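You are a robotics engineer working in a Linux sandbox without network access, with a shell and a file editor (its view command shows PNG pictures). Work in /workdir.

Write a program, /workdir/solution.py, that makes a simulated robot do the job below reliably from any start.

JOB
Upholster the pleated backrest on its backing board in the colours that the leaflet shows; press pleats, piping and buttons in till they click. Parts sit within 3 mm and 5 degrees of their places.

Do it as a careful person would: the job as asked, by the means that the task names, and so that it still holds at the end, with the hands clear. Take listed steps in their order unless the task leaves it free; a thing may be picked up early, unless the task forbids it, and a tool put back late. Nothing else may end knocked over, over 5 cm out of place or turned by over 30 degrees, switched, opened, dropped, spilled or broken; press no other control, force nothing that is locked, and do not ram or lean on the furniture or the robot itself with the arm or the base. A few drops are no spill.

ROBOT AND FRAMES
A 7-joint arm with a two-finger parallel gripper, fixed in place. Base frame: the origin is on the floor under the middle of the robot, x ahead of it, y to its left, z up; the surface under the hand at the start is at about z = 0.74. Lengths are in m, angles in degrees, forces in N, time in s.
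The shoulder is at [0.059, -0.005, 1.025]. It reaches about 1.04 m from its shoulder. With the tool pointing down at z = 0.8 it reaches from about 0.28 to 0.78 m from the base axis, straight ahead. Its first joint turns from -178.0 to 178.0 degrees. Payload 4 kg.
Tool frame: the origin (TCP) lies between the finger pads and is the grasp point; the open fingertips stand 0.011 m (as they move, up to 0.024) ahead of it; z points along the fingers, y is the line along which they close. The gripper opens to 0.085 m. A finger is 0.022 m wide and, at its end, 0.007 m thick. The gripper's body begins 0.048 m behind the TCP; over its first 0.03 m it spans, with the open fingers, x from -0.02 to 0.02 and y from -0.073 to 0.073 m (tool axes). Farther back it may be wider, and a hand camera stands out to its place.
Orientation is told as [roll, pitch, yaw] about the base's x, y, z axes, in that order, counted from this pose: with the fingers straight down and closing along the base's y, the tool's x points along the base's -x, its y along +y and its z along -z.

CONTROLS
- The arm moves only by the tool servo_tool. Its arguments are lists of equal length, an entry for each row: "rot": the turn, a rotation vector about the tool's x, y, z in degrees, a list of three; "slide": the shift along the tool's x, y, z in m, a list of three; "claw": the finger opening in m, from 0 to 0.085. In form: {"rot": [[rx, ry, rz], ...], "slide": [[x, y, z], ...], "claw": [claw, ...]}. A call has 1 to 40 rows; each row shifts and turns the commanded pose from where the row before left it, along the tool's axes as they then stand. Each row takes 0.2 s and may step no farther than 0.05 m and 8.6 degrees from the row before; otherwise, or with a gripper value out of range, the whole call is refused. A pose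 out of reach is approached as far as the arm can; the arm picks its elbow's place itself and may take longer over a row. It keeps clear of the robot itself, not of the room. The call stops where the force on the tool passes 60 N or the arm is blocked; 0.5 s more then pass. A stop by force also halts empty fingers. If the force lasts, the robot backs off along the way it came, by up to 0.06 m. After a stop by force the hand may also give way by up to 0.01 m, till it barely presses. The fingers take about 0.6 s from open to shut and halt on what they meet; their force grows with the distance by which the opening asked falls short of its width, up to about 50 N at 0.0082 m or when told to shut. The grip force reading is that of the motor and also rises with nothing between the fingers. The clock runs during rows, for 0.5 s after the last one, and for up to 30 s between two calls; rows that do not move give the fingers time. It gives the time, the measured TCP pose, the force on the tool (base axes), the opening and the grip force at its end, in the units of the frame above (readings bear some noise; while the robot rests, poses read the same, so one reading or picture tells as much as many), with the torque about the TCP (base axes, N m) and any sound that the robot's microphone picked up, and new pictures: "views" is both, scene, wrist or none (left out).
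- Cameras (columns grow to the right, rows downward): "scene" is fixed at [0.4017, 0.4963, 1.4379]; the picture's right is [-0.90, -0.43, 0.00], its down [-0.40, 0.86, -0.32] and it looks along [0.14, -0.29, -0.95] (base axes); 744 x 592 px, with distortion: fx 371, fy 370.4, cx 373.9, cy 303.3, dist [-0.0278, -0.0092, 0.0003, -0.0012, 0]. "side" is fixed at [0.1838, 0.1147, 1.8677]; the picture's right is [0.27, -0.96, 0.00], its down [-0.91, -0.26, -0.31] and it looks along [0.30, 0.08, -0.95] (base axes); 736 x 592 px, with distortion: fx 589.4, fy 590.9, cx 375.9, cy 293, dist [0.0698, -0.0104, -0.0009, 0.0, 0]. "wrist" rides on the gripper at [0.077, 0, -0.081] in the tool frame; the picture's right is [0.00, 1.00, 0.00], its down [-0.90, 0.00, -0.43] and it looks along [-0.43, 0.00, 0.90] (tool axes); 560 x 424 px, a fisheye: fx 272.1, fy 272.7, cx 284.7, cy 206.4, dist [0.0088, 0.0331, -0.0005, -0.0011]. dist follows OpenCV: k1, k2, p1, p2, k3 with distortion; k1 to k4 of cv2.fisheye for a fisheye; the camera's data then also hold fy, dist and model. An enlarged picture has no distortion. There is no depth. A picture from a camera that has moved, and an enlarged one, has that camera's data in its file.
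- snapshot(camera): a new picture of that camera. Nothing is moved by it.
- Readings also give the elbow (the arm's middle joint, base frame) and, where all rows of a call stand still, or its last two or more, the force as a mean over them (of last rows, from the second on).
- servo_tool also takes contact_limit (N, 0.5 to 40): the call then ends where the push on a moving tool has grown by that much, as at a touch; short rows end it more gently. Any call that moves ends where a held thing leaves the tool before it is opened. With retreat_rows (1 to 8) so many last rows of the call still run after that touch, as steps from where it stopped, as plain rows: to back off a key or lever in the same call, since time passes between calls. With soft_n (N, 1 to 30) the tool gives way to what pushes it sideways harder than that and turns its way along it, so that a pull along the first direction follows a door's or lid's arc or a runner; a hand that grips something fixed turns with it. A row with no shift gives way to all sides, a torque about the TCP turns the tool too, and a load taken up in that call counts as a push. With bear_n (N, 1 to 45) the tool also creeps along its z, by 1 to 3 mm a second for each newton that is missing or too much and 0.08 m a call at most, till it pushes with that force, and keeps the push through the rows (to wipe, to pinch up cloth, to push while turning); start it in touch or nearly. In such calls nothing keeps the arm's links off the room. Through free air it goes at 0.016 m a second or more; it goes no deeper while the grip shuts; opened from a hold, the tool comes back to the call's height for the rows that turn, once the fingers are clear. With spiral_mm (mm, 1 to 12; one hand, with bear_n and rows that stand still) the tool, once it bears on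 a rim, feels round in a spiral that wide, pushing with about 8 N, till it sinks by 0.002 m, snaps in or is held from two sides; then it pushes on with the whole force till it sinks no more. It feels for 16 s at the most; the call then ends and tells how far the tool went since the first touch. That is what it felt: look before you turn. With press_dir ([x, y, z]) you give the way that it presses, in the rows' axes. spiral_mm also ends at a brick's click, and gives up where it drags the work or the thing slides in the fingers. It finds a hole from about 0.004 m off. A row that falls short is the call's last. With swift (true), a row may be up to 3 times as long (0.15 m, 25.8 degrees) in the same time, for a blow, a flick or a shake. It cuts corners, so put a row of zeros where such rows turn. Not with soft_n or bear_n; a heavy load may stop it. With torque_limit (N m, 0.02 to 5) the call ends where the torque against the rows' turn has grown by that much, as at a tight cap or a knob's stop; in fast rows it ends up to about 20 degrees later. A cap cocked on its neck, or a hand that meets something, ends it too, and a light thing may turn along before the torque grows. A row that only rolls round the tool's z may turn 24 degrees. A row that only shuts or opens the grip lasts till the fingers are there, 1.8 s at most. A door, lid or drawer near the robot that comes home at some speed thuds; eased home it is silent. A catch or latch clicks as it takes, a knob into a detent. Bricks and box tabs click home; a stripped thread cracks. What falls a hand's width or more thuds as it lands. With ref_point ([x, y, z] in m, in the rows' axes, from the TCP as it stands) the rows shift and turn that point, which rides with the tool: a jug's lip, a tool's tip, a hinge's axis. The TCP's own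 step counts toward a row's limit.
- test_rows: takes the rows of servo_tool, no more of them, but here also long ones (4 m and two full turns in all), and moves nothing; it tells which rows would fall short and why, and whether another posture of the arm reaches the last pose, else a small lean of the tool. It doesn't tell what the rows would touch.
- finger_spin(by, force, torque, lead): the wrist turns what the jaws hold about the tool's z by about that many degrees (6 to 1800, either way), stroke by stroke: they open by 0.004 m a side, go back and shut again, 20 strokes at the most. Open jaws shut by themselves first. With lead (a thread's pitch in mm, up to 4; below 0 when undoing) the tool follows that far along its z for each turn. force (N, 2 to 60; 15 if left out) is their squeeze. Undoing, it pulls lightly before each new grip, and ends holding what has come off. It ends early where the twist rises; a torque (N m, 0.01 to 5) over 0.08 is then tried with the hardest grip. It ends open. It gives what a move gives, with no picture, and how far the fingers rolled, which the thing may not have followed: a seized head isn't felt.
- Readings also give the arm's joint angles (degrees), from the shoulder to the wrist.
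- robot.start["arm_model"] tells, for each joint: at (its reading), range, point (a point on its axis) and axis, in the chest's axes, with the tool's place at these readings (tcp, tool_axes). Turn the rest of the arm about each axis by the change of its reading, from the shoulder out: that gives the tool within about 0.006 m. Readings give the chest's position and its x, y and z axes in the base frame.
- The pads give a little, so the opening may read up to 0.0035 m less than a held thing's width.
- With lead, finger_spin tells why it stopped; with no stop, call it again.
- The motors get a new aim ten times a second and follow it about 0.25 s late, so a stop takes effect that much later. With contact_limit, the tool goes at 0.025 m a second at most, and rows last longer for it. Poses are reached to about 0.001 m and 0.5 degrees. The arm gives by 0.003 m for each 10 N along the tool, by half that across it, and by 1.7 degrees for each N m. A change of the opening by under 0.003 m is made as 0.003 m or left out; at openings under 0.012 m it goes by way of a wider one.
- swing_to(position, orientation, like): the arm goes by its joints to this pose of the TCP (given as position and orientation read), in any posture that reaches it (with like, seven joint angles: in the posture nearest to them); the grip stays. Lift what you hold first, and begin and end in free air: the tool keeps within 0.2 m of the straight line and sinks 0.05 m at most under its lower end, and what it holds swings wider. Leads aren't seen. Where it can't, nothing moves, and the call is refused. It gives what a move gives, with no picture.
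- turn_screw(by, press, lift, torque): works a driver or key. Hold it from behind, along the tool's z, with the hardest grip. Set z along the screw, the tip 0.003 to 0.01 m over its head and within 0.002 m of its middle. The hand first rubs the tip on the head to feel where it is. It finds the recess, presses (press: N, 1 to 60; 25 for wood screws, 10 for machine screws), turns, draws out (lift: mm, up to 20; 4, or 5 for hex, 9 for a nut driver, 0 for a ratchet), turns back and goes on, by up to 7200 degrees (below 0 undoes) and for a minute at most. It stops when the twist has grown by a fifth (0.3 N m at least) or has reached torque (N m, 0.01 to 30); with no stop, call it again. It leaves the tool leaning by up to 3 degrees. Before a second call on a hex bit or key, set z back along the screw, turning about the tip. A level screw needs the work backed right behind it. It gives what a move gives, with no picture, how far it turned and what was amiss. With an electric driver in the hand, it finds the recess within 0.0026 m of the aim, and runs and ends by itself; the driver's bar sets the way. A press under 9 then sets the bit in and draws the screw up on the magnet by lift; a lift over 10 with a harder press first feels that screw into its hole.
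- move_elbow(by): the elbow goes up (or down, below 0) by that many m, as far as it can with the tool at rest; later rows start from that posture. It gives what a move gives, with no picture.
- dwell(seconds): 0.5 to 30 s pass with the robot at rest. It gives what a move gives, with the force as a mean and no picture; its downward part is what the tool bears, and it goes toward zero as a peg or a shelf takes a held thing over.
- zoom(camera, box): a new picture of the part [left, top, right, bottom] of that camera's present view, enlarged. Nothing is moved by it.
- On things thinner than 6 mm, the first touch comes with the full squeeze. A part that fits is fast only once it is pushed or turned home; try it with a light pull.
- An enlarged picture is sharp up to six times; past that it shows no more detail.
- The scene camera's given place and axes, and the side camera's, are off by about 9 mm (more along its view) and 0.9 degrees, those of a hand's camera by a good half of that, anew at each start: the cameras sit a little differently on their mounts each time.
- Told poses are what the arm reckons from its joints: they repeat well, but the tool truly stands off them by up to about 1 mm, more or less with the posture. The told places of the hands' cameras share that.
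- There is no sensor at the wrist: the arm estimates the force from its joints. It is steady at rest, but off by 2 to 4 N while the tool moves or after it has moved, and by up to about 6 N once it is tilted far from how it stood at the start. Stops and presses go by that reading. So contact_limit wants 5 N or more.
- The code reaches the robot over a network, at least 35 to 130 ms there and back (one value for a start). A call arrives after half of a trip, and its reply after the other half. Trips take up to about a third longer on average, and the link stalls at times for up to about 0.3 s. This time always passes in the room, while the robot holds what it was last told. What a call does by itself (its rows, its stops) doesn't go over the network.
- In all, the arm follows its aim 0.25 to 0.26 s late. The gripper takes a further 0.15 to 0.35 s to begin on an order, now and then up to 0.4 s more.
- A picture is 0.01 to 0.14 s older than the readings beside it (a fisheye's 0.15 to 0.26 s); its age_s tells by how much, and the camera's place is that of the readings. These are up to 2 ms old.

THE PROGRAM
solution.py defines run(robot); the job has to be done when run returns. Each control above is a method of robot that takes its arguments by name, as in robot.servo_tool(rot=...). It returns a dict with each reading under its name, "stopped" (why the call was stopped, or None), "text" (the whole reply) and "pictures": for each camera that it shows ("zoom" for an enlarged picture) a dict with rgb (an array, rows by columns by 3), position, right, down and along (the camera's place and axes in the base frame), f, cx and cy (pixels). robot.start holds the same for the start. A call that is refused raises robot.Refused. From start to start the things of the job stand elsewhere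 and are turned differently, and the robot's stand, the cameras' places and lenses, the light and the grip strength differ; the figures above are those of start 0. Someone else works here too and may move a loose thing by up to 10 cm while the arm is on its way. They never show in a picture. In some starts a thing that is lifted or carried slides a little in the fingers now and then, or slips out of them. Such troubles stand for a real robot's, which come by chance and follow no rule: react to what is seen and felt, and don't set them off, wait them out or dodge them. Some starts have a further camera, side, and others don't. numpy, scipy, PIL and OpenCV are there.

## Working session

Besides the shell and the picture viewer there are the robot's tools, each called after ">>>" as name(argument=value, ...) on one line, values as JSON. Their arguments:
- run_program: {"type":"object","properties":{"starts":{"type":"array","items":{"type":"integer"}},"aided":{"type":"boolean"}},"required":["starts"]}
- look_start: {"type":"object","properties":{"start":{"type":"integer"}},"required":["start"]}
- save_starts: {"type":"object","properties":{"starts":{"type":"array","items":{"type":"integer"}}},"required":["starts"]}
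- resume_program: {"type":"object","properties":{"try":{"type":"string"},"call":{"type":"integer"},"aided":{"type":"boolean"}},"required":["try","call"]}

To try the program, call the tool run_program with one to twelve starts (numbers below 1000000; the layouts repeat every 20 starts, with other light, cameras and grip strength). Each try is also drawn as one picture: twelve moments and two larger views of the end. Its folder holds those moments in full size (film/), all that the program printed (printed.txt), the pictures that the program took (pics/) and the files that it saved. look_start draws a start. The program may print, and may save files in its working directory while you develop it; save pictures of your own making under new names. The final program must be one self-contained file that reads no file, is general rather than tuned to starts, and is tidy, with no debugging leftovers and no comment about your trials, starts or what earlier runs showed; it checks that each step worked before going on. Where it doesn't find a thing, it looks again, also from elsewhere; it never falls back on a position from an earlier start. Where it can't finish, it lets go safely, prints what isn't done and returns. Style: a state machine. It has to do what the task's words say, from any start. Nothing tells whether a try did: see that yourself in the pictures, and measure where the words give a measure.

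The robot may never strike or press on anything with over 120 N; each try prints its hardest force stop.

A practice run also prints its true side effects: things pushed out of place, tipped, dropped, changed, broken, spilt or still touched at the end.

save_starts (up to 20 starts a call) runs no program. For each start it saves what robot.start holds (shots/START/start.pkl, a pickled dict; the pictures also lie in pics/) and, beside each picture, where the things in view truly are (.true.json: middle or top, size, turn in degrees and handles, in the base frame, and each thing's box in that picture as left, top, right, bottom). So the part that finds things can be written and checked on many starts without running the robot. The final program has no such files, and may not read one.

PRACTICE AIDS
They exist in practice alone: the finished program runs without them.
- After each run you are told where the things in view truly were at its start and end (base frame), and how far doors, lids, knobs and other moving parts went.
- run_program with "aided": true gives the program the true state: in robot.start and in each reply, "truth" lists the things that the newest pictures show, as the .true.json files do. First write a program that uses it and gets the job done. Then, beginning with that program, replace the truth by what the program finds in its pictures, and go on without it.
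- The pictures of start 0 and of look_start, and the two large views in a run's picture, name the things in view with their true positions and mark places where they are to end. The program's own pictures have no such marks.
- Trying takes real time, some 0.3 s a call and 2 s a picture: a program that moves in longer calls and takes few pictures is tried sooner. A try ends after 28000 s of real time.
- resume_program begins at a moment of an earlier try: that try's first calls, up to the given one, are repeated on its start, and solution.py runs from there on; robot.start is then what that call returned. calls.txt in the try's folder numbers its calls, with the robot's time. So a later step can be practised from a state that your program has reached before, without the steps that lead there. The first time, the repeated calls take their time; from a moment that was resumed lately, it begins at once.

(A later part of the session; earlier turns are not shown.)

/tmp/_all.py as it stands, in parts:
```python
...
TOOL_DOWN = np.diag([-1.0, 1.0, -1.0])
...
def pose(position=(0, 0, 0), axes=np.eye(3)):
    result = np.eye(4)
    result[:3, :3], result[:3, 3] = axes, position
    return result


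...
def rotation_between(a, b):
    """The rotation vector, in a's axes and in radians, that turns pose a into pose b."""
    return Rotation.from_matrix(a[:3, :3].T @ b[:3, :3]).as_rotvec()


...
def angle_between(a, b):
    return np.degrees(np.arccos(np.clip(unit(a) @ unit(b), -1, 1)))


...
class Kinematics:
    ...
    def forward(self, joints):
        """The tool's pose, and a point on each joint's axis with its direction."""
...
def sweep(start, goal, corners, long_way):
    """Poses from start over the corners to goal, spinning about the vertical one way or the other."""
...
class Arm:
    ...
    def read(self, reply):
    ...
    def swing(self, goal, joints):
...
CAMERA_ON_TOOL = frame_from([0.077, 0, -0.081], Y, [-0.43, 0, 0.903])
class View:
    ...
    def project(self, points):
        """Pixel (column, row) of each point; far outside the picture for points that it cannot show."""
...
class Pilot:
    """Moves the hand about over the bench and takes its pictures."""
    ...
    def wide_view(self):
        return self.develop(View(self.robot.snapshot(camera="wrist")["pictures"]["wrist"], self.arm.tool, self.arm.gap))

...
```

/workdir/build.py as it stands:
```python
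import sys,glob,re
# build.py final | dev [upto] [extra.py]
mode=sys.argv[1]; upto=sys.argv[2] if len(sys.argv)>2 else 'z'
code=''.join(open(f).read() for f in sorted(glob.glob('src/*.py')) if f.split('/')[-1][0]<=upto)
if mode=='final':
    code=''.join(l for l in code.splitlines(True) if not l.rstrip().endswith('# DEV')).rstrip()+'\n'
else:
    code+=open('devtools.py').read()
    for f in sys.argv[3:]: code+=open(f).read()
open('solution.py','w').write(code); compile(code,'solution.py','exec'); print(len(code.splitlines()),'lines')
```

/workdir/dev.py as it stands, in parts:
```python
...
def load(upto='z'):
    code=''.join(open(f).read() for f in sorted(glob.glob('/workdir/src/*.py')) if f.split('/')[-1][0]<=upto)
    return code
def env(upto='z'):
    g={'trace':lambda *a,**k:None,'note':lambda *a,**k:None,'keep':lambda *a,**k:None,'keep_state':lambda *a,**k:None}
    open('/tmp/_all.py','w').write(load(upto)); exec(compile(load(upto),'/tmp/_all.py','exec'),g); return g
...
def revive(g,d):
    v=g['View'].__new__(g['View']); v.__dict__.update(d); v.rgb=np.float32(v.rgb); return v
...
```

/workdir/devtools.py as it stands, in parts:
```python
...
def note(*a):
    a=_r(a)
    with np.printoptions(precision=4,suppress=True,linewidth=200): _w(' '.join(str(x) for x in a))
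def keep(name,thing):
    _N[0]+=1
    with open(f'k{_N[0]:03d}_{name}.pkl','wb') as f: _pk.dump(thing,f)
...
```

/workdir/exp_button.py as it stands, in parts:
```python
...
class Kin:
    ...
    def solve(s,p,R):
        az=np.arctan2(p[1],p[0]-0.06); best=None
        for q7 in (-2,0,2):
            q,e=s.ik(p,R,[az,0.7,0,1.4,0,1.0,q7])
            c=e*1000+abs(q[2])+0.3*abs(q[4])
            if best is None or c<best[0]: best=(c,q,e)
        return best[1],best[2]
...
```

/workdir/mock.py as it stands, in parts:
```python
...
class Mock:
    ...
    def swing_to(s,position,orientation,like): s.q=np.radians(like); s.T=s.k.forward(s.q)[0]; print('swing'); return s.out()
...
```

```bash
cd /workdir && cat > x2.py <<'E'
def run(robot):
    P=Pilot(robot); arm=P.arm; out=[]; rng=np.random.default_rng(0); m=arm.model
    for target in ([-0.05,.2,1.3],[0.15,.3,1.3]):
        best=None
        for _ in range(60000):
            j=rng.uniform(m.range[:,0]+.15,m.range[:,1]-.15); j[0]=rng.uniform(-2.2,-0.6); j[1]=rng.uniform(0.2,1.1); j[2]=rng.uniform(-1.5,1.5)
            T,pts,_=m.forward(j); C=T@CAMERA_ON_TOOL
            if T[2,3]<1.1 or pts[3:,2].min()<1.1 or np.linalg.norm(T[:2,3])<0.3 or np.linalg.norm(pts[5,:2])<0.3: continue
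            a=angle_between(C[:3,2],np.array(target)-C[:3,3])
            if best is None or a<best[0]: best=a,j.copy(),T
        ok=arm.swing(best[2],best[1]); print(round(best[0]),ok,arm.tool[:3,3].round(2)); out.append(P.wide_view())
    keep('mast',[dict(v.__dict__,rgb=v.rgb.astype(np.uint8)) for v in out])
E
python3 build.py dev z x2.py
```

```text
2021 lines
```

>>> run_program(starts=[7])

```text
start 7: the program ran to its end; ended at 14 s after 4 calls; force stops 0; side effects: none; picture: runs/023_start7/film.png
truly, at the start (base frame, m): vinyl bolster middle [0.468, -0.253, 0.76], turned -88.0 degrees; vinyl bolster middle [0.492, -0.348, 0.76], turned -91.0 degrees; vinyl pleat middle [0.322, 0.083, 0.758], turned -15.0 degrees; vinyl pleat middle [0.587, 0.287, 0.758], turned -85.0 degrees; vinyl pleat middle [0.362, 0.394, 0.758], turned -95.0 degrees; vinyl pleat middle [0.57, 0.216, 0.758], turned -90.0 degrees; vinyl pleat middle [0.403, 0.319, 0.758], turned -88.0 degrees; tufting button middle [0.294, 0.31, 0.747], turned 164.0 degrees; tufting button middle [0.666, 0.424, 0.748], turned -33.0 degrees; tufting button middle [0.528, 0.151, 0.754], turned 61.0 degrees; tufting button middle [0.519, 0.451, 0.747], turned 178.0 degrees; tufting button middle [0.362, 0.219, 0.747], turned 146.0 degrees; tufting button middle [0.543, 0.334, 0.748], turned -15.0 degrees; piping strip middle [0.346, -0.535, 0.746], turned -116.0 degrees; piping strip middle [0.566, -0.406, 0.762], turned -90.0 degrees; piping strip middle [0.394, -0.45, 0.762], turned -90.0 degrees
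truly, at the end (base frame, m): vinyl bolster middle [0.468, -0.253, 0.76], turned -88.0 degrees; vinyl bolster middle [0.492, -0.348, 0.76], turned -91.0 degrees; vinyl pleat middle [0.322, 0.083, 0.758], turned -15.0 degrees; vinyl pleat middle [0.587, 0.287, 0.758], turned -85.0 degrees; vinyl pleat middle [0.362, 0.394, 0.758], turned -95.0 degrees; vinyl pleat middle [0.57, 0.216, 0.758], turned -90.0 degrees; vinyl pleat middle [0.403, 0.319, 0.758], turned -88.0 degrees; tufting button middle [0.294, 0.31, 0.747], turned 164.0 degrees; tufting button middle [0.666, 0.424, 0.748], turned -33.0 degrees; tufting button middle [0.528, 0.151, 0.754], turned 61.0 degrees; tufting button middle [0.519, 0.451, 0.747], turned 178.0 degrees; tufting button middle [0.362, 0.219, 0.747], turned 146.0 degrees; tufting button middle [0.543, 0.334, 0.748], turned -15.0 degrees; piping strip middle [0.346, -0.535, 0.746], turned -116.0 degrees; piping strip middle [0.566, -0.406, 0.762], turned -90.0 degrees; piping strip middle [0.394, -0.45, 0.762], turned -90.0 degrees
15 False [ 0.51 -0.18  1.05]
4 False [ 0.51 -0.18  1.05]
```

```bash
cd /workdir && cat > x2.py <<'E'
def run(robot):
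    P=Pilot(robot); arm=P.arm; out=[]; rng=np.random.default_rng(0); m=arm.model
    C=[]
    for _ in range(120000):
        j=rng.uniform(m.range[:,0]+.25,m.range[:,1]-.25); j[0]=rng.uniform(-1.6,0.2); j[1]=rng.uniform(0.2,1.1); j[2]=rng.uniform(-1.5,1.5)
        T,pts,_=m.forward(j); c=T@CAMERA_ON_TOOL
        if T[2,3]<1.1 or pts[3:,2].min()<1.1 or np.linalg.norm(T[:2,3])<0.3 or np.linalg.norm(pts[5,:2])<0.3: continue
        C.append((angle_between(c[:3,2],np.array([0,.2,1.3])-c[:3,3]),len(C),j,T))
    C.sort(); n=0
    for a,_,j,T in C[:400:4]:
        lean = Rotation.from_matrix(T[:3, :3] @ TOOL_DOWN).as_euler("xyz", degrees=True)
        try: arm.read(robot.swing_to(position=T[:3,3].tolist(),orientation=lean.tolist(),like=np.degrees(j).tolist()))
        except robot.Refused as e:
            note(round(a),str(e)); continue
        print(round(a),arm.tool[:3,3].round(2)); out.append(P.wide_view()); n+=1
        if n==3: break
    keep('mast',[dict(v.__dict__,rgb=v.rgb.astype(np.uint8)) for v in out])
E
python3 build.py dev z x2.py
```

```text
2026 lines
```

>>> run_program(starts=[7])

```text
start 7: the program ran to its end; ended at 40 s after 7 calls; force stops 0; side effects: none; picture: runs/024_start7/film.png
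truly, at the start (base frame, m): vinyl bolster middle [0.468, -0.253, 0.76], turned -88.0 degrees; vinyl bolster middle [0.492, -0.348, 0.76], turned -91.0 degrees; vinyl pleat middle [0.322, 0.083, 0.758], turned -15.0 degrees; vinyl pleat middle [0.587, 0.287, 0.758], turned -85.0 degrees; vinyl pleat middle [0.362, 0.394, 0.758], turned -95.0 degrees; vinyl pleat middle [0.57, 0.216, 0.758], turned -90.0 degrees; vinyl pleat middle [0.403, 0.319, 0.758], turned -88.0 degrees; tufting button middle [0.294, 0.31, 0.747], turned 164.0 degrees; tufting button middle [0.666, 0.424, 0.748], turned -33.0 degrees; tufting button middle [0.528, 0.151, 0.754], turned 61.0 degrees; tufting button middle [0.519, 0.451, 0.747], turned 178.0 degrees; tufting button middle [0.362, 0.219, 0.747], turned 146.0 degrees; tufting button middle [0.543, 0.334, 0.748], turned -15.0 degrees; piping strip middle [0.346, -0.535, 0.746], turned -116.0 degrees; piping strip middle [0.566, -0.406, 0.762], turned -90.0 degrees; piping strip middle [0.394, -0.45, 0.762], turned -90.0 degrees
truly, at the end (base frame, m): vinyl bolster middle [0.468, -0.253, 0.76], turned -88.0 degrees; vinyl bolster middle [0.492, -0.348, 0.76], turned -91.0 degrees; vinyl pleat middle [0.322, 0.083, 0.758], turned -15.0 degrees; vinyl pleat middle [0.587, 0.287, 0.758], turned -85.0 degrees; vinyl pleat middle [0.362, 0.394, 0.758], turned -95.0 degrees; vinyl pleat middle [0.57, 0.216, 0.758], turned -90.0 degrees; vinyl pleat middle [0.403, 0.319, 0.758], turned -88.0 degrees; tufting button middle [0.294, 0.31, 0.747], turned 164.0 degrees; tufting button middle [0.666, 0.424, 0.748], turned -33.0 degrees; tufting button middle [0.528, 0.151, 0.754], turned 61.0 degrees; tufting button middle [0.519, 0.451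, 0.747], turned 178.0 degrees; tufting button middle [0.362, 0.219, 0.747], turned 146.0 degrees; tufting button middle [0.543, 0.334, 0.748], turned -15.0 degrees; piping strip middle [0.346, -0.535, 0.746], turned -116.0 degrees; piping strip middle [0.566, -0.406, 0.762], turned -90.0 degrees; piping strip middle [0.394, -0.45, 0.762], turned -90.0 degrees
26 [0.36 0.23 1.34]
28 [0.4  0.12 1.2 ]
30 [0.25 0.28 1.22]
```

```bash
cd /workdir && python3 -c "
import cv2,numpy as np,glob
ims=[cv2.imread(f) for f in sorted(glob.glob('runs/024_start7/pics/*_wrist.png'))[1:]]
cv2.imwrite('v/w.png',np.hstack(ims))
"; cut -c1-200 runs/024_start7/log.txt | uniq -c | tail -20
```

```text
      1    > t0.0 [0.5141, -0.1761, 1.0455] [0.0, 0.0, 0.1] F[0.0, 0.0, 0.0] gap 0.0851 q[0, 27, 35, 76, -15, 82, -146] 
      1 19 it found no way there; nothing moved
      1    > t25.4 [0.3589, 0.2274, 1.3437] [-99.5, 23.2, -140.4] F[-4.7, -1.6, 1.0] gap 0.0851 q[-21, 35, -38, 77, -71, 117, 35] 
      1    > t27.7 [0.4033, 0.1172, 1.1996] [-101.4, -11.2, -157.2] F[-4.7, -3.0, 0.9] gap 0.0851 q[-55, 55, -62, 96, -48, 92, 14] 
      1    > t39.9 [0.246, 0.2827, 1.2157] [-107.1, -60.1, -109.9] F[-5.0, -2.6, 0.2] gap 0.0851 q[-25, 52, -68, 100, 133, -89, 142] 
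```

View /workdir/v/w.png

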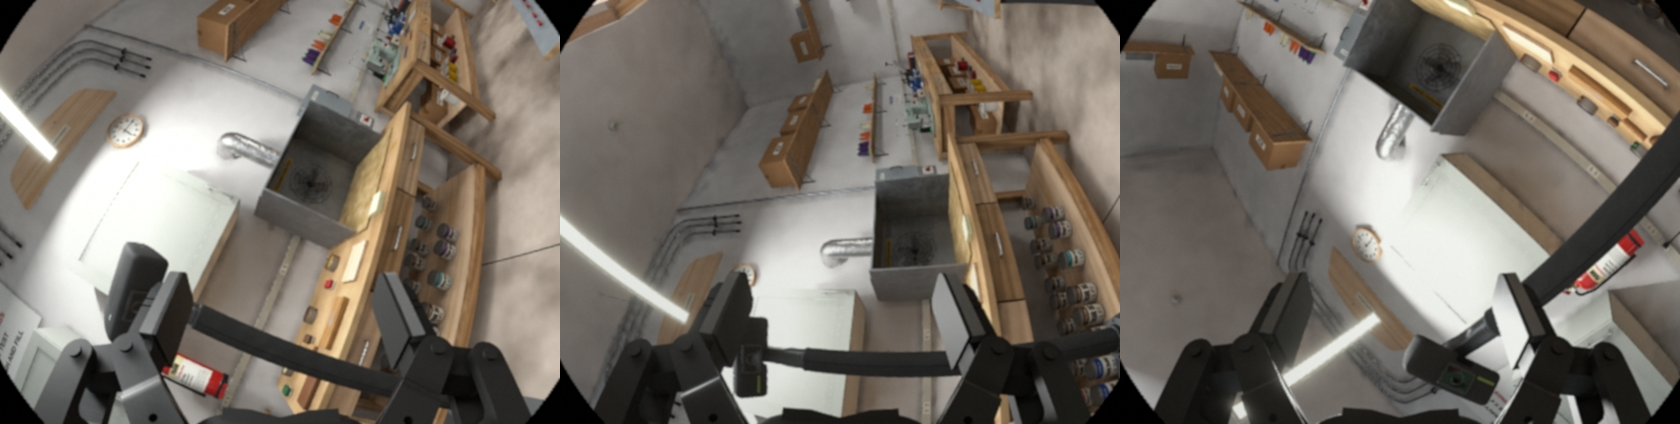

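```bash
cd /workdir && python3 - <<'E'
import dev,pickle,numpy as np
from scipy.optimize import least_squares
g=dev.env(); V=[dev.revive(g,d) for d in pickle.load(open('runs/024_start7/k001_mast.pkl','rb'))]
def tri(px):
    r=least_squares(lambda p:np.concatenate([V[k].project(p)-q for k,q in px.items()]),[-0.1,0.15,1.3]); return r.x.round(3),r.fun.round(1)
print('head',tri({0:(138,295),1:(752-560,357),2:(1452-1120,370)}))
print('neck',tri({0:(197,316),1:(805-560,358),2:(1492-1120,325)}))
# post line
for z in (1.3,1.2,1.1,1.0,.9): print(z,[v.project([-0.1,0.13,z]).round() for v in V])
s=pickle.load(open('shots/7/start.pkl','rb')); m=g['Kinematics'](s)
T,p,a=m.forward(np.radians([100,28,35,125,18,14,-96])); print(T.round(3),p.round(3),a.round(2))
E
python3 -c "
import cv2,numpy as np,glob
ims=[cv2.imread(f) for f in sorted(glob.glob('/workdir/runs/024_start7/pics/*_wrist.png'))[1:]]
cv2.imwrite('/workdir/v/w.png',np.vstack([cv2.resize((np.clip(i[220:]/255.,0,1)**.55*255).astype(np.uint8),None,fx=2,fy=2) for i in ims]))
"
```

```text
head (array([-0.005,  0.153,  1.514]), array([-1.3,  0.7, -0.3, -2.9,  2. , -0.5]))
neck (array([-0.04 ,  0.17 ,  1.409]), array([-0.3, -1. , -0.7, -1.4,  2.1,  0.4]))
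1.3 [array([242., 354.]), array([300., 384.]), array([444., 286.])]
1.2 [array([287., 371.]), array([348., 385.]), array([490., 245.])]
1.1 [array([329., 384.]), array([397., 383.]), array([537., 196.])]
1.0 [array([368., 395.]), array([445., 379.]), array([581., 142.])]
0.9 [array([402., 402.]), array([491., 372.]), array([-10000., -10000.])]
[[ 0.903 -0.096  0.419  0.283]
 [-0.18  -0.969  0.167  0.378]
 [ 0.39  -0.226 -0.893  0.858]
 [ 0.     0.     0.     1.   ]] [[6.000e-02 0.000e+00 8.960e-01]
 [6.500e-02 1.000e-03 1.025e+00]
 [5.400e-02 9.900e-02 1.210e+00]
 [3.200e-02 1.990e-01 1.395e+00]
 [1.110e-01 2.840e-01 1.222e+00]
 [1.530e-01 3.270e-01 1.134e+00]
 [2.230e-01 3.550e-01 9.850e-01]] [[ 0.    0.    1.  ]
 [-0.98 -0.17  0.  ]
 [ 0.08 -0.46 -0.88]
 [-0.89  0.36 -0.27]
 [-0.41 -0.4   0.82]
 [-0.91  0.08 -0.41]
 [-0.42 -0.17  0.89]]
```

View /workdir/v/w.png

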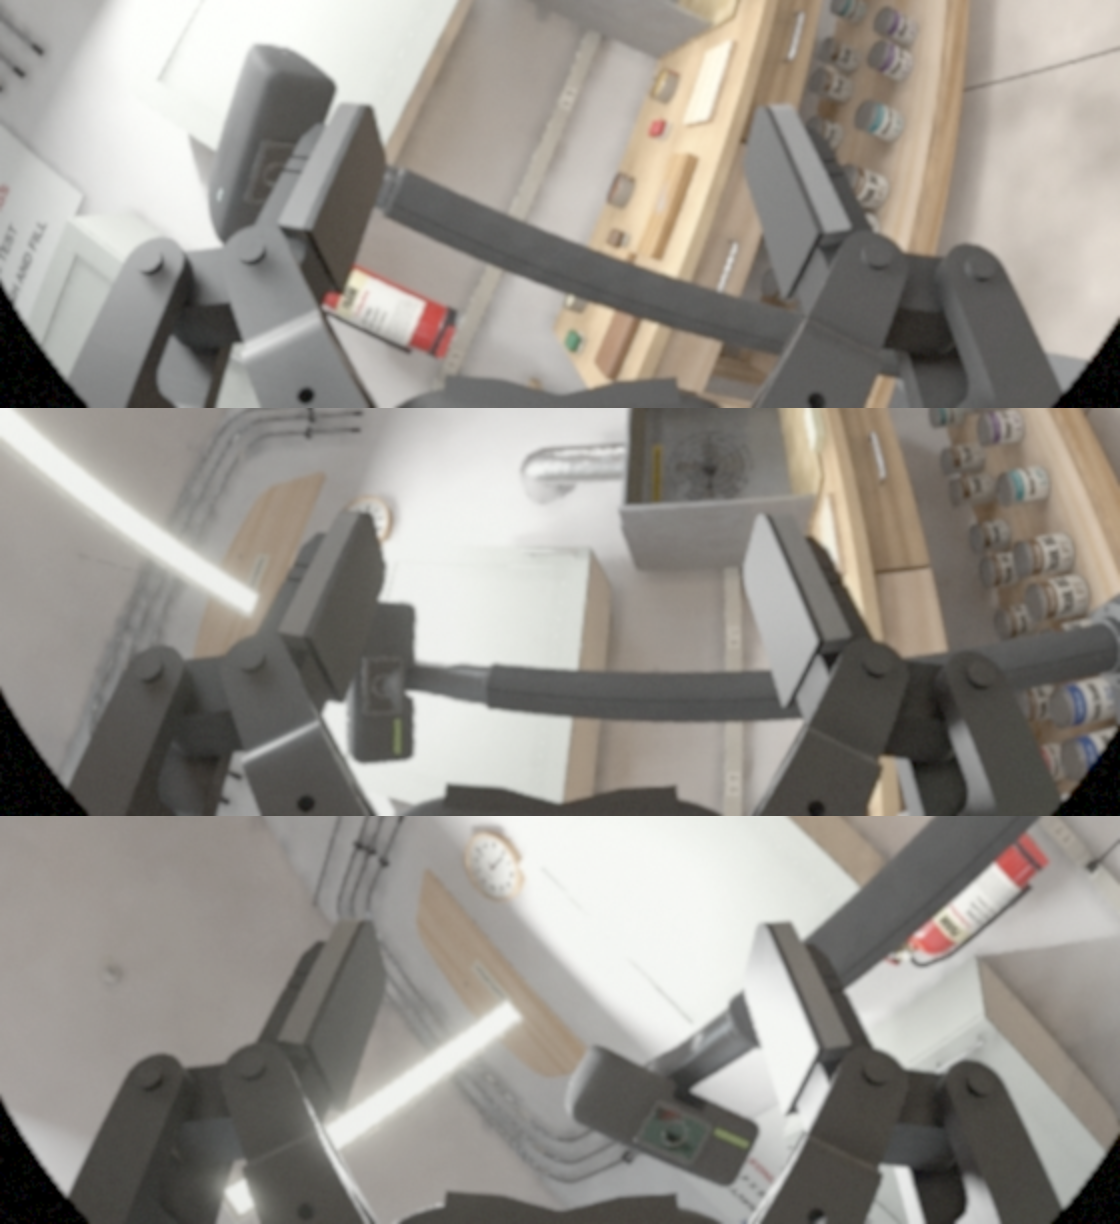

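```bash
cd /workdir && head -c 1500 runs/021_start7/calls.txt; python3 - <<'E'
import dev,pickle,numpy as np,cv2
g=dev.env(); ims=[]
for i in (3,4,9,12,13,14,15,16,17,18):
    s=pickle.load(open(f'shots/{i}/start.pkl','rb')); v=g['View'](s['pictures']['side']); im=np.ascontiguousarray(v.rgb[...,::-1].astype(np.uint8))
    for z in np.arange(.75,1.42,.05): 
        p=v.project([-0.04,0.17,z]); cv2.circle(im,(int(p[0]),int(p[1])),2,(0,255,255),-1)
    p=v.project([-0.005,0.153,1.514]); cv2.circle(im,(int(p[0]),int(p[1])),4,(0,0,255),-1)
    ims.append(cv2.resize(im,(368,296)))
cv2.imwrite('v/w.png',np.vstack([np.hstack(ims[:5]),np.hstack(ims[5:])]))
E
```

```text
1 9.2 s servo_tool
2 9.2 s zoom
3 12.8 s servo_tool
4 12.9 s snapshot
5 15.0 s servo_tool
6 15.1 s snapshot
7 17.2 s servo_tool
8 17.3 s snapshot
9 19.4 s servo_tool
10 19.5 s snapshot
11 21.8 s servo_tool
12 21.9 s zoom
13 23.8 s servo_tool
14 23.9 s snapshot
15 26.2 s servo_tool
16 26.3 s snapshot
17 28.6 s servo_tool
18 28.7 s snapshot
19 30.6 s servo_tool
20 30.7 s snapshot
21 32.8 s servo_tool
22 32.9 s snapshot
23 36.4 s servo_tool
24 36.5 s zoom
25 68.2 s servo_tool
26 68.3 s zoom
27 74.1 s servo_tool
28 74.9 s servo_tool
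29 78.2 s servo_tool
30 78.3 s snapshot
31 80.3 s servo_tool
32 80.4 s snapshot
33 82.5 s servo_tool
34 82.6 s snapshot
35 84.8 s servo_tool
36 84.9 s snapshot
37 87.5 s servo_tool
38 87.5 s snapshot
39 90.0 s servo_tool
40 90.0 s snapshot
41 92.1 s servo_tool
42 92.2 s snapshot
43 94.2 s servo_tool
44 94.2 s snapshot
45 96.8 s servo_tool
46 96.9 s snapshot
47 129.4 s servo_tool
48 129.5 s snapshot
49 131.2 s servo_tool
50 131.3 s zoom
51 134.3 s servo_tool
52 134.4 s snapshot
53 136.2 s servo_tool
54 136.2 s zoom
55 143.2 s servo_tool
56 143.2 s snapshot
57 145.2 s servo_tool
58 145.3 s zoom
59 147.5 s servo_tool
60 149.4 s servo_tool
61 151.1 s servo_tool
62 152.9 s servo_tool
63 153.0 s zoom
64 156.6 s servo_tool
65 156.7 s zoom
66 158.7 s servo_tool
67 161.2 s servo_tool
68 162.8 s servo_tool
69 164.4 s servo_tool
70 165.8 s servo_tool
71 168.4 s servo_tool
72 168.4 s snapshot
73 170.3 s servo_tool
74 170.4 s zoom
75 172.4 s servo_tool
76 174.4 s 
```

View /workdir/v/w.png

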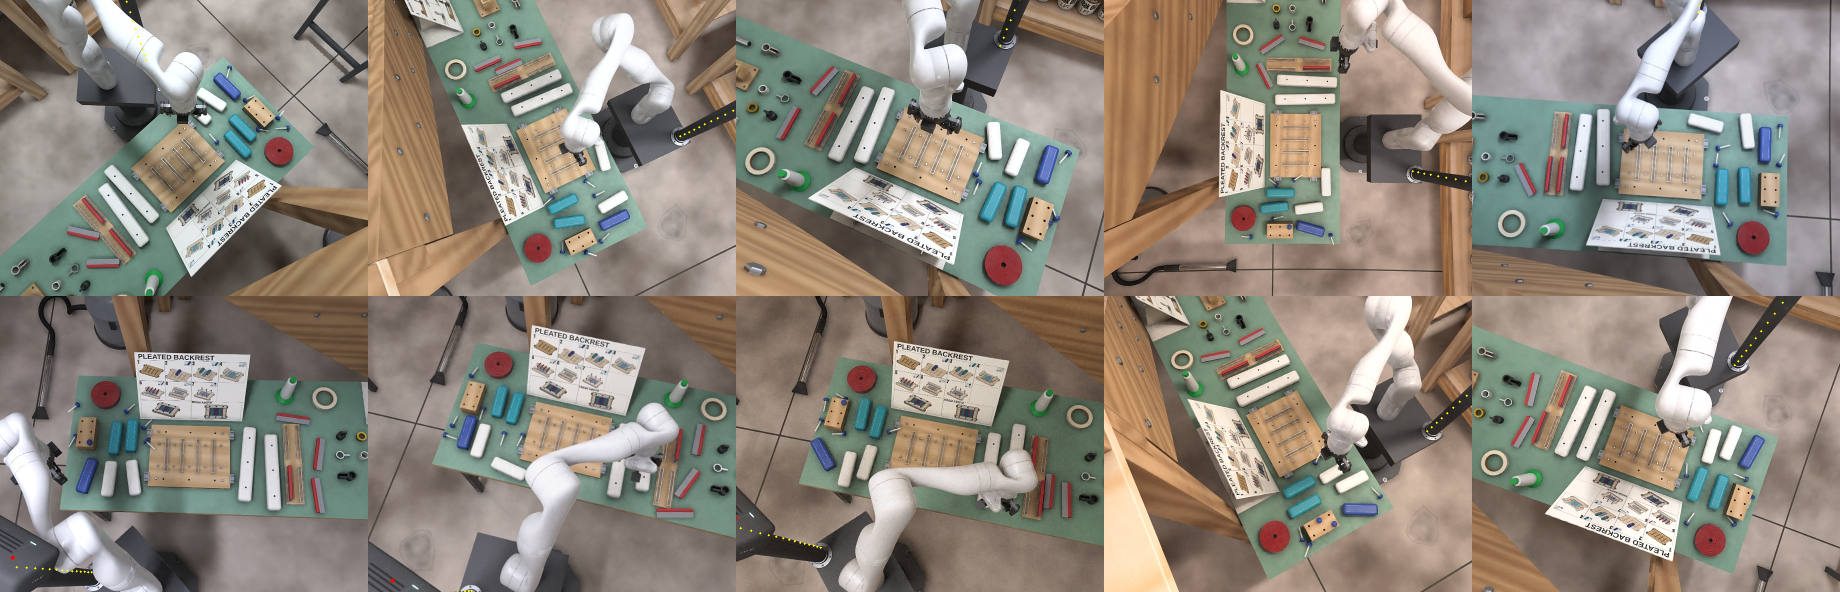

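```bash
cd /workdir && cat > t23.py <<'E'
import dev,pickle,numpy as np,re,glob,sys
g=dev.env(); globals().update({k:g[k] for k in ('pose','blend','rotation_between','TOOL_DOWN','Rotation','sweep','line')})
def readings(run):
    out=[]
    for l in open(f'runs/{run}/log.txt'):
        m=re.match(r'   > t([\d.]+) (\[.*?\]) (\[.*?\]) F.*? q(\[.*?\])',l)
        if m: out.append((float(m[1]),pose(eval(m[2]),Rotation.from_euler('xyz',eval(m[3]),degrees=True).as_matrix()@TOOL_DOWN),np.radians(eval(m[4]))))
    return out
m=g['Kinematics'](pickle.load(open('shots/7/start.pkl','rb')))
if __name__=='__main__':
    R=readings('021_start7')
    def ik(goal,q,W=np.ones(7)):
        for _ in range(6):
            T,p,a=m.forward(q); e=np.r_[goal[:3,3]-T[:3,3],T[:3,:3]@rotation_between(T,goal)]
            J=np.vstack([np.cross(a,T[:3,3]-p).T,a.T])*W
            q=q+W*(J.T@np.linalg.solve(J@J.T+1e-5*np.eye(6),e))
        return q
    for (t0,T0,q0),(t1,T1,q1) in list(zip(R,R[1:]))[:90]:
        if np.abs(q1-q0).max()<.2: continue
        best=None
        for lw in (0,1):
            q=q0
            for T in sweep(T0,T1,[],lw): q=ik(T,q)
            if best is None or np.abs(q-q1).max()<np.abs(best-q1).max(): best=q
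        print(t1,np.degrees(q0).round().astype(int),np.degrees(q1).round().astype(int),'minnorm J3',round(np.degrees(best[2])))
E
python3 t23.py
```

```text
9.2 [   0   27   35   76  -15   82 -146] [-25  25 -26  98  12  59  88] minnorm J3 -27
12.8 [-25  25 -26  98  12  59  88] [ 23  28  -5  83   8  58 -27] minnorm J3 -5
15.0 [ 23  28  -5  83   8  58 -27] [ 42  42  -4  58  11  71 -43] minnorm J3 -4
17.2 [ 42  42  -4  58  11  71 -43] [ 54  24  -6  89  14  61 -63] minnorm J3 -4
19.4 [ 54  24  -6  89  14  61 -63] [ 34   5  -2 115   9  50 -38] minnorm J3 -2
21.8 [ 34   5  -2 115   9  50 -38] [  2  22   9 107  -5  51  12] minnorm J3 10
23.8 [  2  22   9 107  -5  51  12] [  1  -1   9 121  -3  48  12] minnorm J3 10
26.2 [  1  -1   9 121  -3  48  12] [-25  16  25 102 -20  57  62] minnorm J3 26
28.6 [-25  16  25 102 -20  57  62] [-50  43  25  58 -30  79  76] minnorm J3 26
30.6 [-50  43  25  58 -30  79  76] [-40  53  26  39 -32  80  60] minnorm J3 25
32.8 [-40  53  26  39 -32  80  60] [-17  36  28  71 -26  68  50] minnorm J3 28
36.4 [-17  36  28  71 -26  68  50] [ 37  29  56 102 -27  63 -58] minnorm J3 56
68.2 [ 37  29  56 102 -27  63 -58] [ 38  32  56 107 -34  30 -57] minnorm J3 56
74.1 [ 38  32  56 107 -34  30 -57] [100  28  35 125  18  14 -96] minnorm J3 50
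78.2 [100  28  35 125  18  14 -96] [ 35  25   9  86   2  57 -29] minnorm J3 10
80.3 [ 35  25   9  86   2  57 -29] [ 43  44   9  52   2  73 -38] minnorm J3 9
82.5 [ 43  44   9  52   2  73 -38] [ 62  28   9  82   7  63 -58] minnorm J3 10
84.8 [ 62  28   9  82   7  63 -58] [ 54   7  11 112   9  52 -49] minnorm J3 11
87.5 [ 54   7  11 112   9  52 -49] [ 21   4  33 117  -6  48  15] minnorm J3 36
90.0 [ 21   4  33 117  -6  48  15] [-16  18  47 104 -28  60  73] minnorm J3 47
92.1 [-16  18  47 104 -28  60  73] [-35  40  43  69 -39  78  77] minnorm J3 43
94.2 [-35  40  43  69 -39  78  77] [-42  56  38  36 -44  84  64] minnorm J3 40
96.8 [-42  56  38  36 -44  84  64] [ -4  39  44  72 -36  71  49] minnorm J3 43
129.4 [ -4  39  44  72 -36  71  49] [ 27  39  -8  91 -21  53 157] minnorm J3 -9
131.2 [ 27  39  -8  91 -21  53 157] [ 56  38   5  93  -5  48 127] minnorm J3 6
134.3 [ 56  38   5  93  -5  48 127] [ 26  39  -8  92 -21  53 157] minnorm J3 -9
136.2 [ 26  39  -8  92 -21  53 157] [ 56  38   5  93  -5  48 126] minnorm J3 6
143.2 [ 56  38   5  93  -5  48 126] [107  41  60 118 -52  24 -23] minnorm J3 60
145.2 [107  41  60 118 -52  24 -23] [ 76  53  52  82 -43  67 -23] minnorm J3 52
156.6 [ 76  53  53  82 -44  66 -22] [ 30  41  50 108 -40  50  40] minnorm J3 51
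168.4 [ 30  42  49 108 -41  48  40] [ 76  41  59 114 -45  30   8] minnorm J3 58
170.3 [ 76  41  59 114 -45  30   8] [ 43  48  36  81 -30  61   0] minnorm J3 51
180.5 [ 43  49  37  81 -31  60   0] [ 30  37  37 106 -29  46  21] minnorm J3 37
192.8 [ 30  38  35 107 -29  44  21] [ 23  33  10 107 -47  32  47] minnorm J3 10
198.4 [ 23  33  10 107 -47  32  47] [ 24  51 -10  68  10  63 150] minnorm J3 -11
209.9 [ 23  51 -12  68  10  62 150] [-37  41 -39 104  34  48 162] minnorm J3 -13
228.9 [-38  42 -40 105  34  45 162] [  67   61   64   74  -30   73 -131] minnorm J3 64
230.8 [  67   61   64   74  -30   73 -131] [  49   49   52   92  -43   61 -104] minnorm J3 52
252.7 [  54   52   50   92  -46   58 -107] [ 83  24  34 126  -7  17 -45] minnorm J3 35
254.6 [ 83  24  34 126  -7  17 -45] [ 57  36  22 100 -17  47 -25] minnorm J3 18
261.3 [ 57  36  22 100 -17  47 -25] [ 25  42 -28 100  26  45 117] minnorm J3 -27
270.0 [ 24  40 -29  99  25  48 118] [ -7  39 -30 103  26  45 144] minnorm J3 -30
281.9 [ -7  40 -31 104  28  43 143] [ -7  14 -12 130  -4  40  74] minnorm J3 -10
283.9 [ -7  14 -12 130  -4  40  74] [ 35  25   5 125  12  41  36] minnorm J3 -6
```

```bash
cd /workdir && python3 - <<'E'
import dev,pickle,numpy as np,cv2,itertools
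g=dev.env(); V=[dev.revive(g,d) for d in pickle.load(open('runs/024_start7/k001_mast.pkl','rb'))]
V+=[g['View'](pickle.load(open(f'shots/{i}/start.pkl','rb'))['pictures']['side']) for i in (14,15,16)]
F=g['shift'](-0.025,0.16,1.515)@g['turn']([0,0,1],-15)@g['turn']([0,1,0],30)
h=np.array([0.04,0.085,0.032]); ims=[]
for k,v in enumerate(V):
    im=np.ascontiguousarray((np.clip(v.rgb[...,::-1]/255.,0,1)**.55*255).astype(np.uint8)); im=cv2.resize(im,None,fx=2,fy=2)
    C=np.array(list(itertools.product((-1,1),repeat=3)))*h
    for a,b in itertools.combinations(C,2):
        if (a!=b).sum()==1:
            P=v.project(g['apply'](F,np.linspace(a,b,8)))*2; cv2.polylines(im,[P.astype(np.int32)],False,(0,255,255),1)
    c=(v.project(F[:3,3])*2).astype(int); c=np.clip(c,250,np.array(im.shape[1::-1])-250); ims.append(im[c[1]-250:c[1]+250,c[0]-250:c[0]+250])
cv2.imwrite('v/w.png',np.vstack([np.hstack(ims[:3]),np.hstack(ims[3:])]))
E
```

```text
(no output)
```

View /workdir/v/w.png

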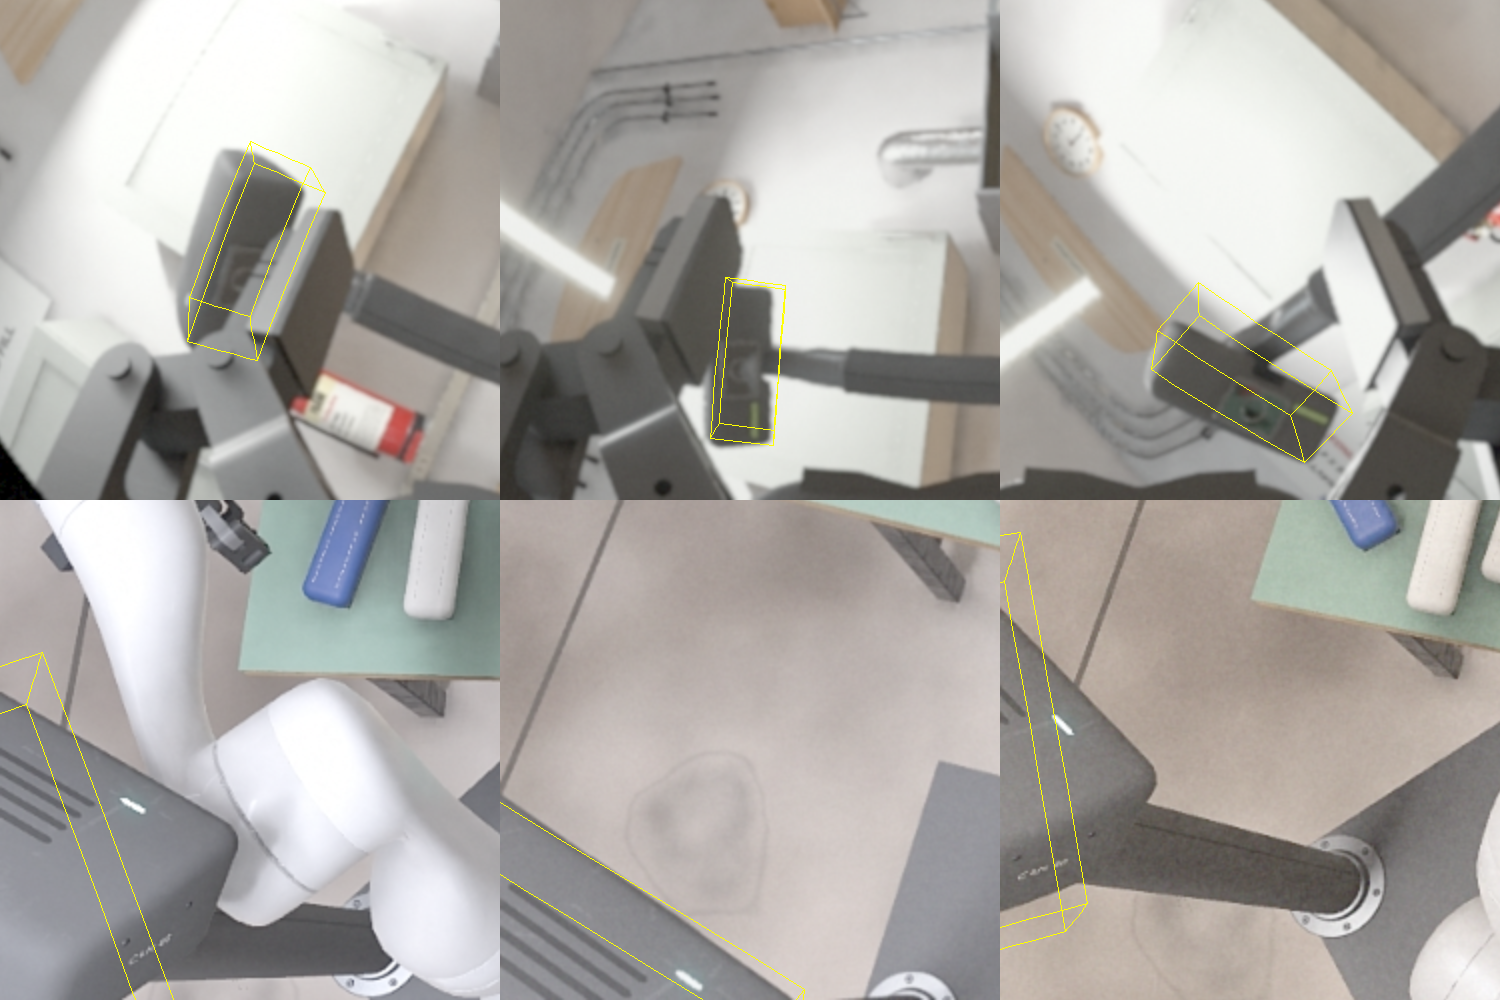

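```bash
cd /workdir && grep -n -B22 -A1 "TROUBLE the fingers met something beside" runs/021_start5/log.txt | grep -v '   e ' | cut -c1-215; grep -n -A8 "== seat" runs/021_start7/log.txt | grep -v '   e '| cut -c1-200 | head -30
```

```text
352-   > t289.4 [0.5888, 0.0056, 0.8253] [54.9, -0.5, 0.2] F[0.3, 2.3, -0.4] gap 0.0336 q[-12, 63, 26, 76, -66, 93, -120] mean force: [0.31, 2.48, -0.58]
354-keep 31 hand 289.4
355-in hand strip [[[-0.186, 0.095, 0.511], [-0.7, -0.2, 0.0], [31.5, 1.0]], [[-0.8, 0.1, 2.7], [1.1, -1.5, 0.2], [33.7, 1.0]]]
356-== insert
357-   > t291.3 [0.5887, 0.0129, 0.8278] [54.3, -0.3, 0.2] F[0.0, 2.2, -1.4] gap 0.0336 q[-11, 62, 26, 77, -66, 92, -121] mean force: [0.0, 2.18, -1.28]
359-   > t292.5 [0.5882, 0.0118, 0.8129] [54.3, -0.3, 0.2] F[0.1, 1.8, -0.2] gap 0.0336 q[-11, 63, 26, 77, -66, 92, -120] 
361-   > t293.7 [0.5883, 0.0049, 0.801] [54.3, -0.3, 0.2] F[-0.1, 2.3, -0.4] gap 0.0336 q[-12, 65, 26, 76, -66, 92, -119] 
363-   > t295.1 [0.5885, 0.007, 0.8048] [54.3, -0.3, 0.2] F[-0.3, 2.1, -0.6] gap 0.0448 q[-12, 64, 26, 77, -66, 92, -119] mean force: [-0.21, 2.08, -0.55]
365-   > t296.6 [0.6123, 0.0071, 0.8043] [54.3, -0.2, 0.3] F[-0.3, 2.2, -1.4] gap 0.0448 q[-12, 66, 25, 71, -67, 93, -123] 
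367-   > t297.4 [0.6128, 0.0072, 0.845] [54.1, -0.3, 0.2] F[0.1, 3.3, -0.2] gap 0.0448 q[-11, 62, 27, 71, -66, 95, -126] 
369-== seat
370-   > t303.5 [0.6115, 0.0119, 0.8159] [0.0, -0.1, 180.0] F[1.4, 0.7, -0.3] gap 0.0 q[3, 46, 3, 82, -3, 53, 1] mean force: [1.45, 0.95, -0.52]
372-   > t305.2 [0.6134, 0.0119, 0.8078] [0.0, -0.1, 180.0] F[1.8, 0.5, 0.3] gap 0.0 q[3, 47, 3, 82, -3, 52, 1] stopped in row 3: touch'
374:TROUBLE the fingers met something beside a strip
375-== recover
--
458-   > t384.5 [0.4016, -0.0573, 0.8254] [-55.6, -0.5, 180.0] F[0.0, 3.2, 0.2] gap 0.0336 q[-30, 53, 19, 104, -48, 83, 80] mean force: [-0.05, 2.98, 0.28]
460-keep 37 hand 384.5
461-in hand strip [[[-0.016, -0.065, 0.524], [0.4, -0.3, 0.0], [35.0, 1.0]], [[-1.6, -0.1, 2.7], [0.7, -0.5, -0.0], [37.3, 1.0]]]
462-== insert
463-   > t386.4 [0.4009, -0.0504, 0.8277] [-55.1, -0.2, 179.9] F[-0.4, 2.6, -0.5] gap 0.0336 q[-29, 52, 19, 105, -48, 82, 80] mean force: [-0.42, 2.77, -0.61]
465-   > t387.6 [0.4011, -0.0501, 0.8131] [-55.1, -0.2, 179.9] F[-0.7, 3.0, 0.7] gap 0.0336 q[-30, 54, 18, 105, -49, 81, 82] 
467-   > t388.8 [0.4016, -0.0575, 0.8009] [-55.2, -0.3, 179.9] F[-1.2, 3.9, 0.4] gap 0.0336 q[-30, 56, 18, 104, -49, 81, 82] 
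469-   > t390.2 [0.4016, -0.055, 0.8045] [-55.1, -0.3, 179.9] F[-0.6, 3.3, 0.4] gap 0.0448 q[-30, 55, 18, 104, -49, 81, 82] mean force: [-0.65, 3.46, 0.31]
471-   > t392.1 [0.3698, -0.0551, 0.8048] [-55.1, -0.3, 179.9] F[0.2, 4.3, -0.2] gap 0.0448 q[-32, 54, 19, 109, -47, 79, 86] 
473-   > t392.9 [0.3694, -0.0552, 0.8453] [-55.0, -0.3, 179.9] F[-0.2, 3.4, -1.7] gap 0.0448 q[-31, 49, 21, 109, -46, 83, 83] 
475-== seat
476-   > t395.6 [0.3701, -0.0501, 0.8156] [0.0, 0.2, 180.0] F[0.2, 1.0, -0.3] gap 0.0 q[19, 28, 38, 130, -33, 31, 45] mean force: [0.45, 0.78, 0.08]
478-   > t397.1 [0.3705, -0.05, 0.8078] [0.0, 0.2, 180.0] F[-0.2, 0.8, -1.0] gap 0.0 q[18, 29, 36, 131, -35, 30, 46] stopped in row 3: touch'
480:TROUBLE the fingers met something beside a strip
481-== recover
365:== seat
366-   > t333.7 [0.4027, 0.0731, 0.8155] [0.1, 0.1, 179.9] F[0.2, 0.1, 0.0] gap 0.0 q[20, 28, 10, 123, -9, 30, -2] mean force: [0.21, 0.12, -0.04] | hardest press of base, trunk or arm so far: 58 N | 
368-   > t334.9 [0.4032, 0.0734, 0.8046] [0.1, 0.1, 179.9] F[1.3, 0.5, -0.3] gap 0.0 q[19, 29, 10, 124, -10, 28, -2] hardest press of base, trunk or arm so far: 58 N | stops so far: 1
370-   > t336.1 [0.4175, 0.0732, 0.8049] [0.1, 0.0, 179.9] F[-0.2, -1.1, 1.4] gap 0.0 q[19, 30, 10, 121, -10, 30, -2] hardest press of base, trunk or arm so far: 58 N | stops so far: 1
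372-   > t337.1 [0.4147, 0.0738, 0.8297] [0.0, 0.2, 179.9] F[0.1, -0.4, -0.1] gap 0.0 q[20, 26, 11, 120, -9, 34, -3] hardest press of base, trunk or arm so far: 58 N | stops so far: 1
--
422:== seat
423-   > t369.9 [0.4031, 0.0111, 0.8154] [0.2, 0.0, 179.9] F[-0.1, -0.9, 1.8] gap 0.0 q[4, 27, 3, 124, -2, 29, 0] mean force: [0.03, -0.92, 1.3] | hardest press of base, trunk or arm so far: 58 N | st
425-   > t371.1 [0.4035, 0.0111, 0.8045] [0.2, -0.1, 179.9] F[0.6, -0.9, 1.2] gap 0.0 q[4, 29, 3, 124, -2, 27, 1] hardest press of base, trunk or arm so far: 58 N | stops so far: 1
427-   > t372.3 [0.4168, 0.0113, 0.8048] [0.2, 0.0, 179.9] F[-0.2, -1.4, 0.5] gap 0.0 q[4, 30, 3, 122, -2, 28, 1] hardest press of base, trunk or arm so far: 58 N | stops so far: 1
429-   > t373.3 [0.4141, 0.0118, 0.8294] [0.2, 0.0, 179.8] F[0.7, 0.7, -0.4] gap 0.0 q[4, 26, 3, 121, -2, 33, 0] hardest press of base, trunk or arm so far: 58 N | stops so far: 1
--
485:== seat
486-   > t412.7 [0.6195, -0.051, 0.8157] [0.2, -0.2, 0.1] F[-0.1, -0.9, 1.6] gap 0.0 q[19, 54, 48, 81, -43, 64, -144] mean force: [-0.08, -0.88, 1.5] | hardest press of base, trunk or arm so far: 58 N
488-   > t413.9 [0.62, -0.0509, 0.8046] [0.2, -0.2, 0.0] F[0.0, -0.9, 0.6] gap 0.0 q[19, 55, 48, 81, -43, 63, -144] hardest press of base, trunk or arm so far: 58 N | stops so far: 1
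490-   > t416.5 [0.5727, -0.0503, 0.8043] [0.2, -0.3, 0.1] F[1.0, -1.0, 1.8] gap 0.0 q[22, 51, 48, 92, -43, 57, -140] hardest press of base, trunk or arm so far: 58 N | stops so far: 1
492-   > t417.5 [0.5763, -0.0499, 0.8297] [0.0, -0.1, 0.1] F[1.0, -0.1, 0.6] gap 0.0 q[22, 49, 49, 90, -41, 60, -142] hardest press of base, trunk or arm so far: 58 N | stops so far: 1
--
550:== seat
551-   > t471.3 [0.3784, -0.1134, 0.8161] [0.0, -0.1, -0.1] F[-0.4, -0.4, 1.5] gap 0.0 q[-57, 38, -52, 124, 48, 41, 151] mean force: [-0.47, -0.53, 1.49] | hardest press of base, trunk or arm so far: 
553-   > t472.4 [0.3785, -0.1132, 0.8045] [0.0, -0.1, -0.1] F[-0.4, 0.5, 1.5] gap 0.0 q[-55, 39, -50, 124, 50, 40, 150] hardest press of base, trunk or arm so far: 58 N | stops so far: 1
555-   > t474.6 [0.4172, -0.1129, 0.8043] [0.0, 0.0, -0.1] F[-2.4, -1.2, 2.1] gap 0.0 q[-52, 42, -50, 118, 49, 44, 150] hardest press of base, trunk or arm so far: 58 N | stops so far: 1
557-   > t475.6 [0.4146, -0.1133, 0.8302] [0.0, -0.2, -0.1] F[-0.7, -0.7, 1.6] gap 0.0 q[-54, 40, -54, 117, 45, 47, 154] hardest press of base, trunk or arm so far: 58 N | stops so far: 1
```

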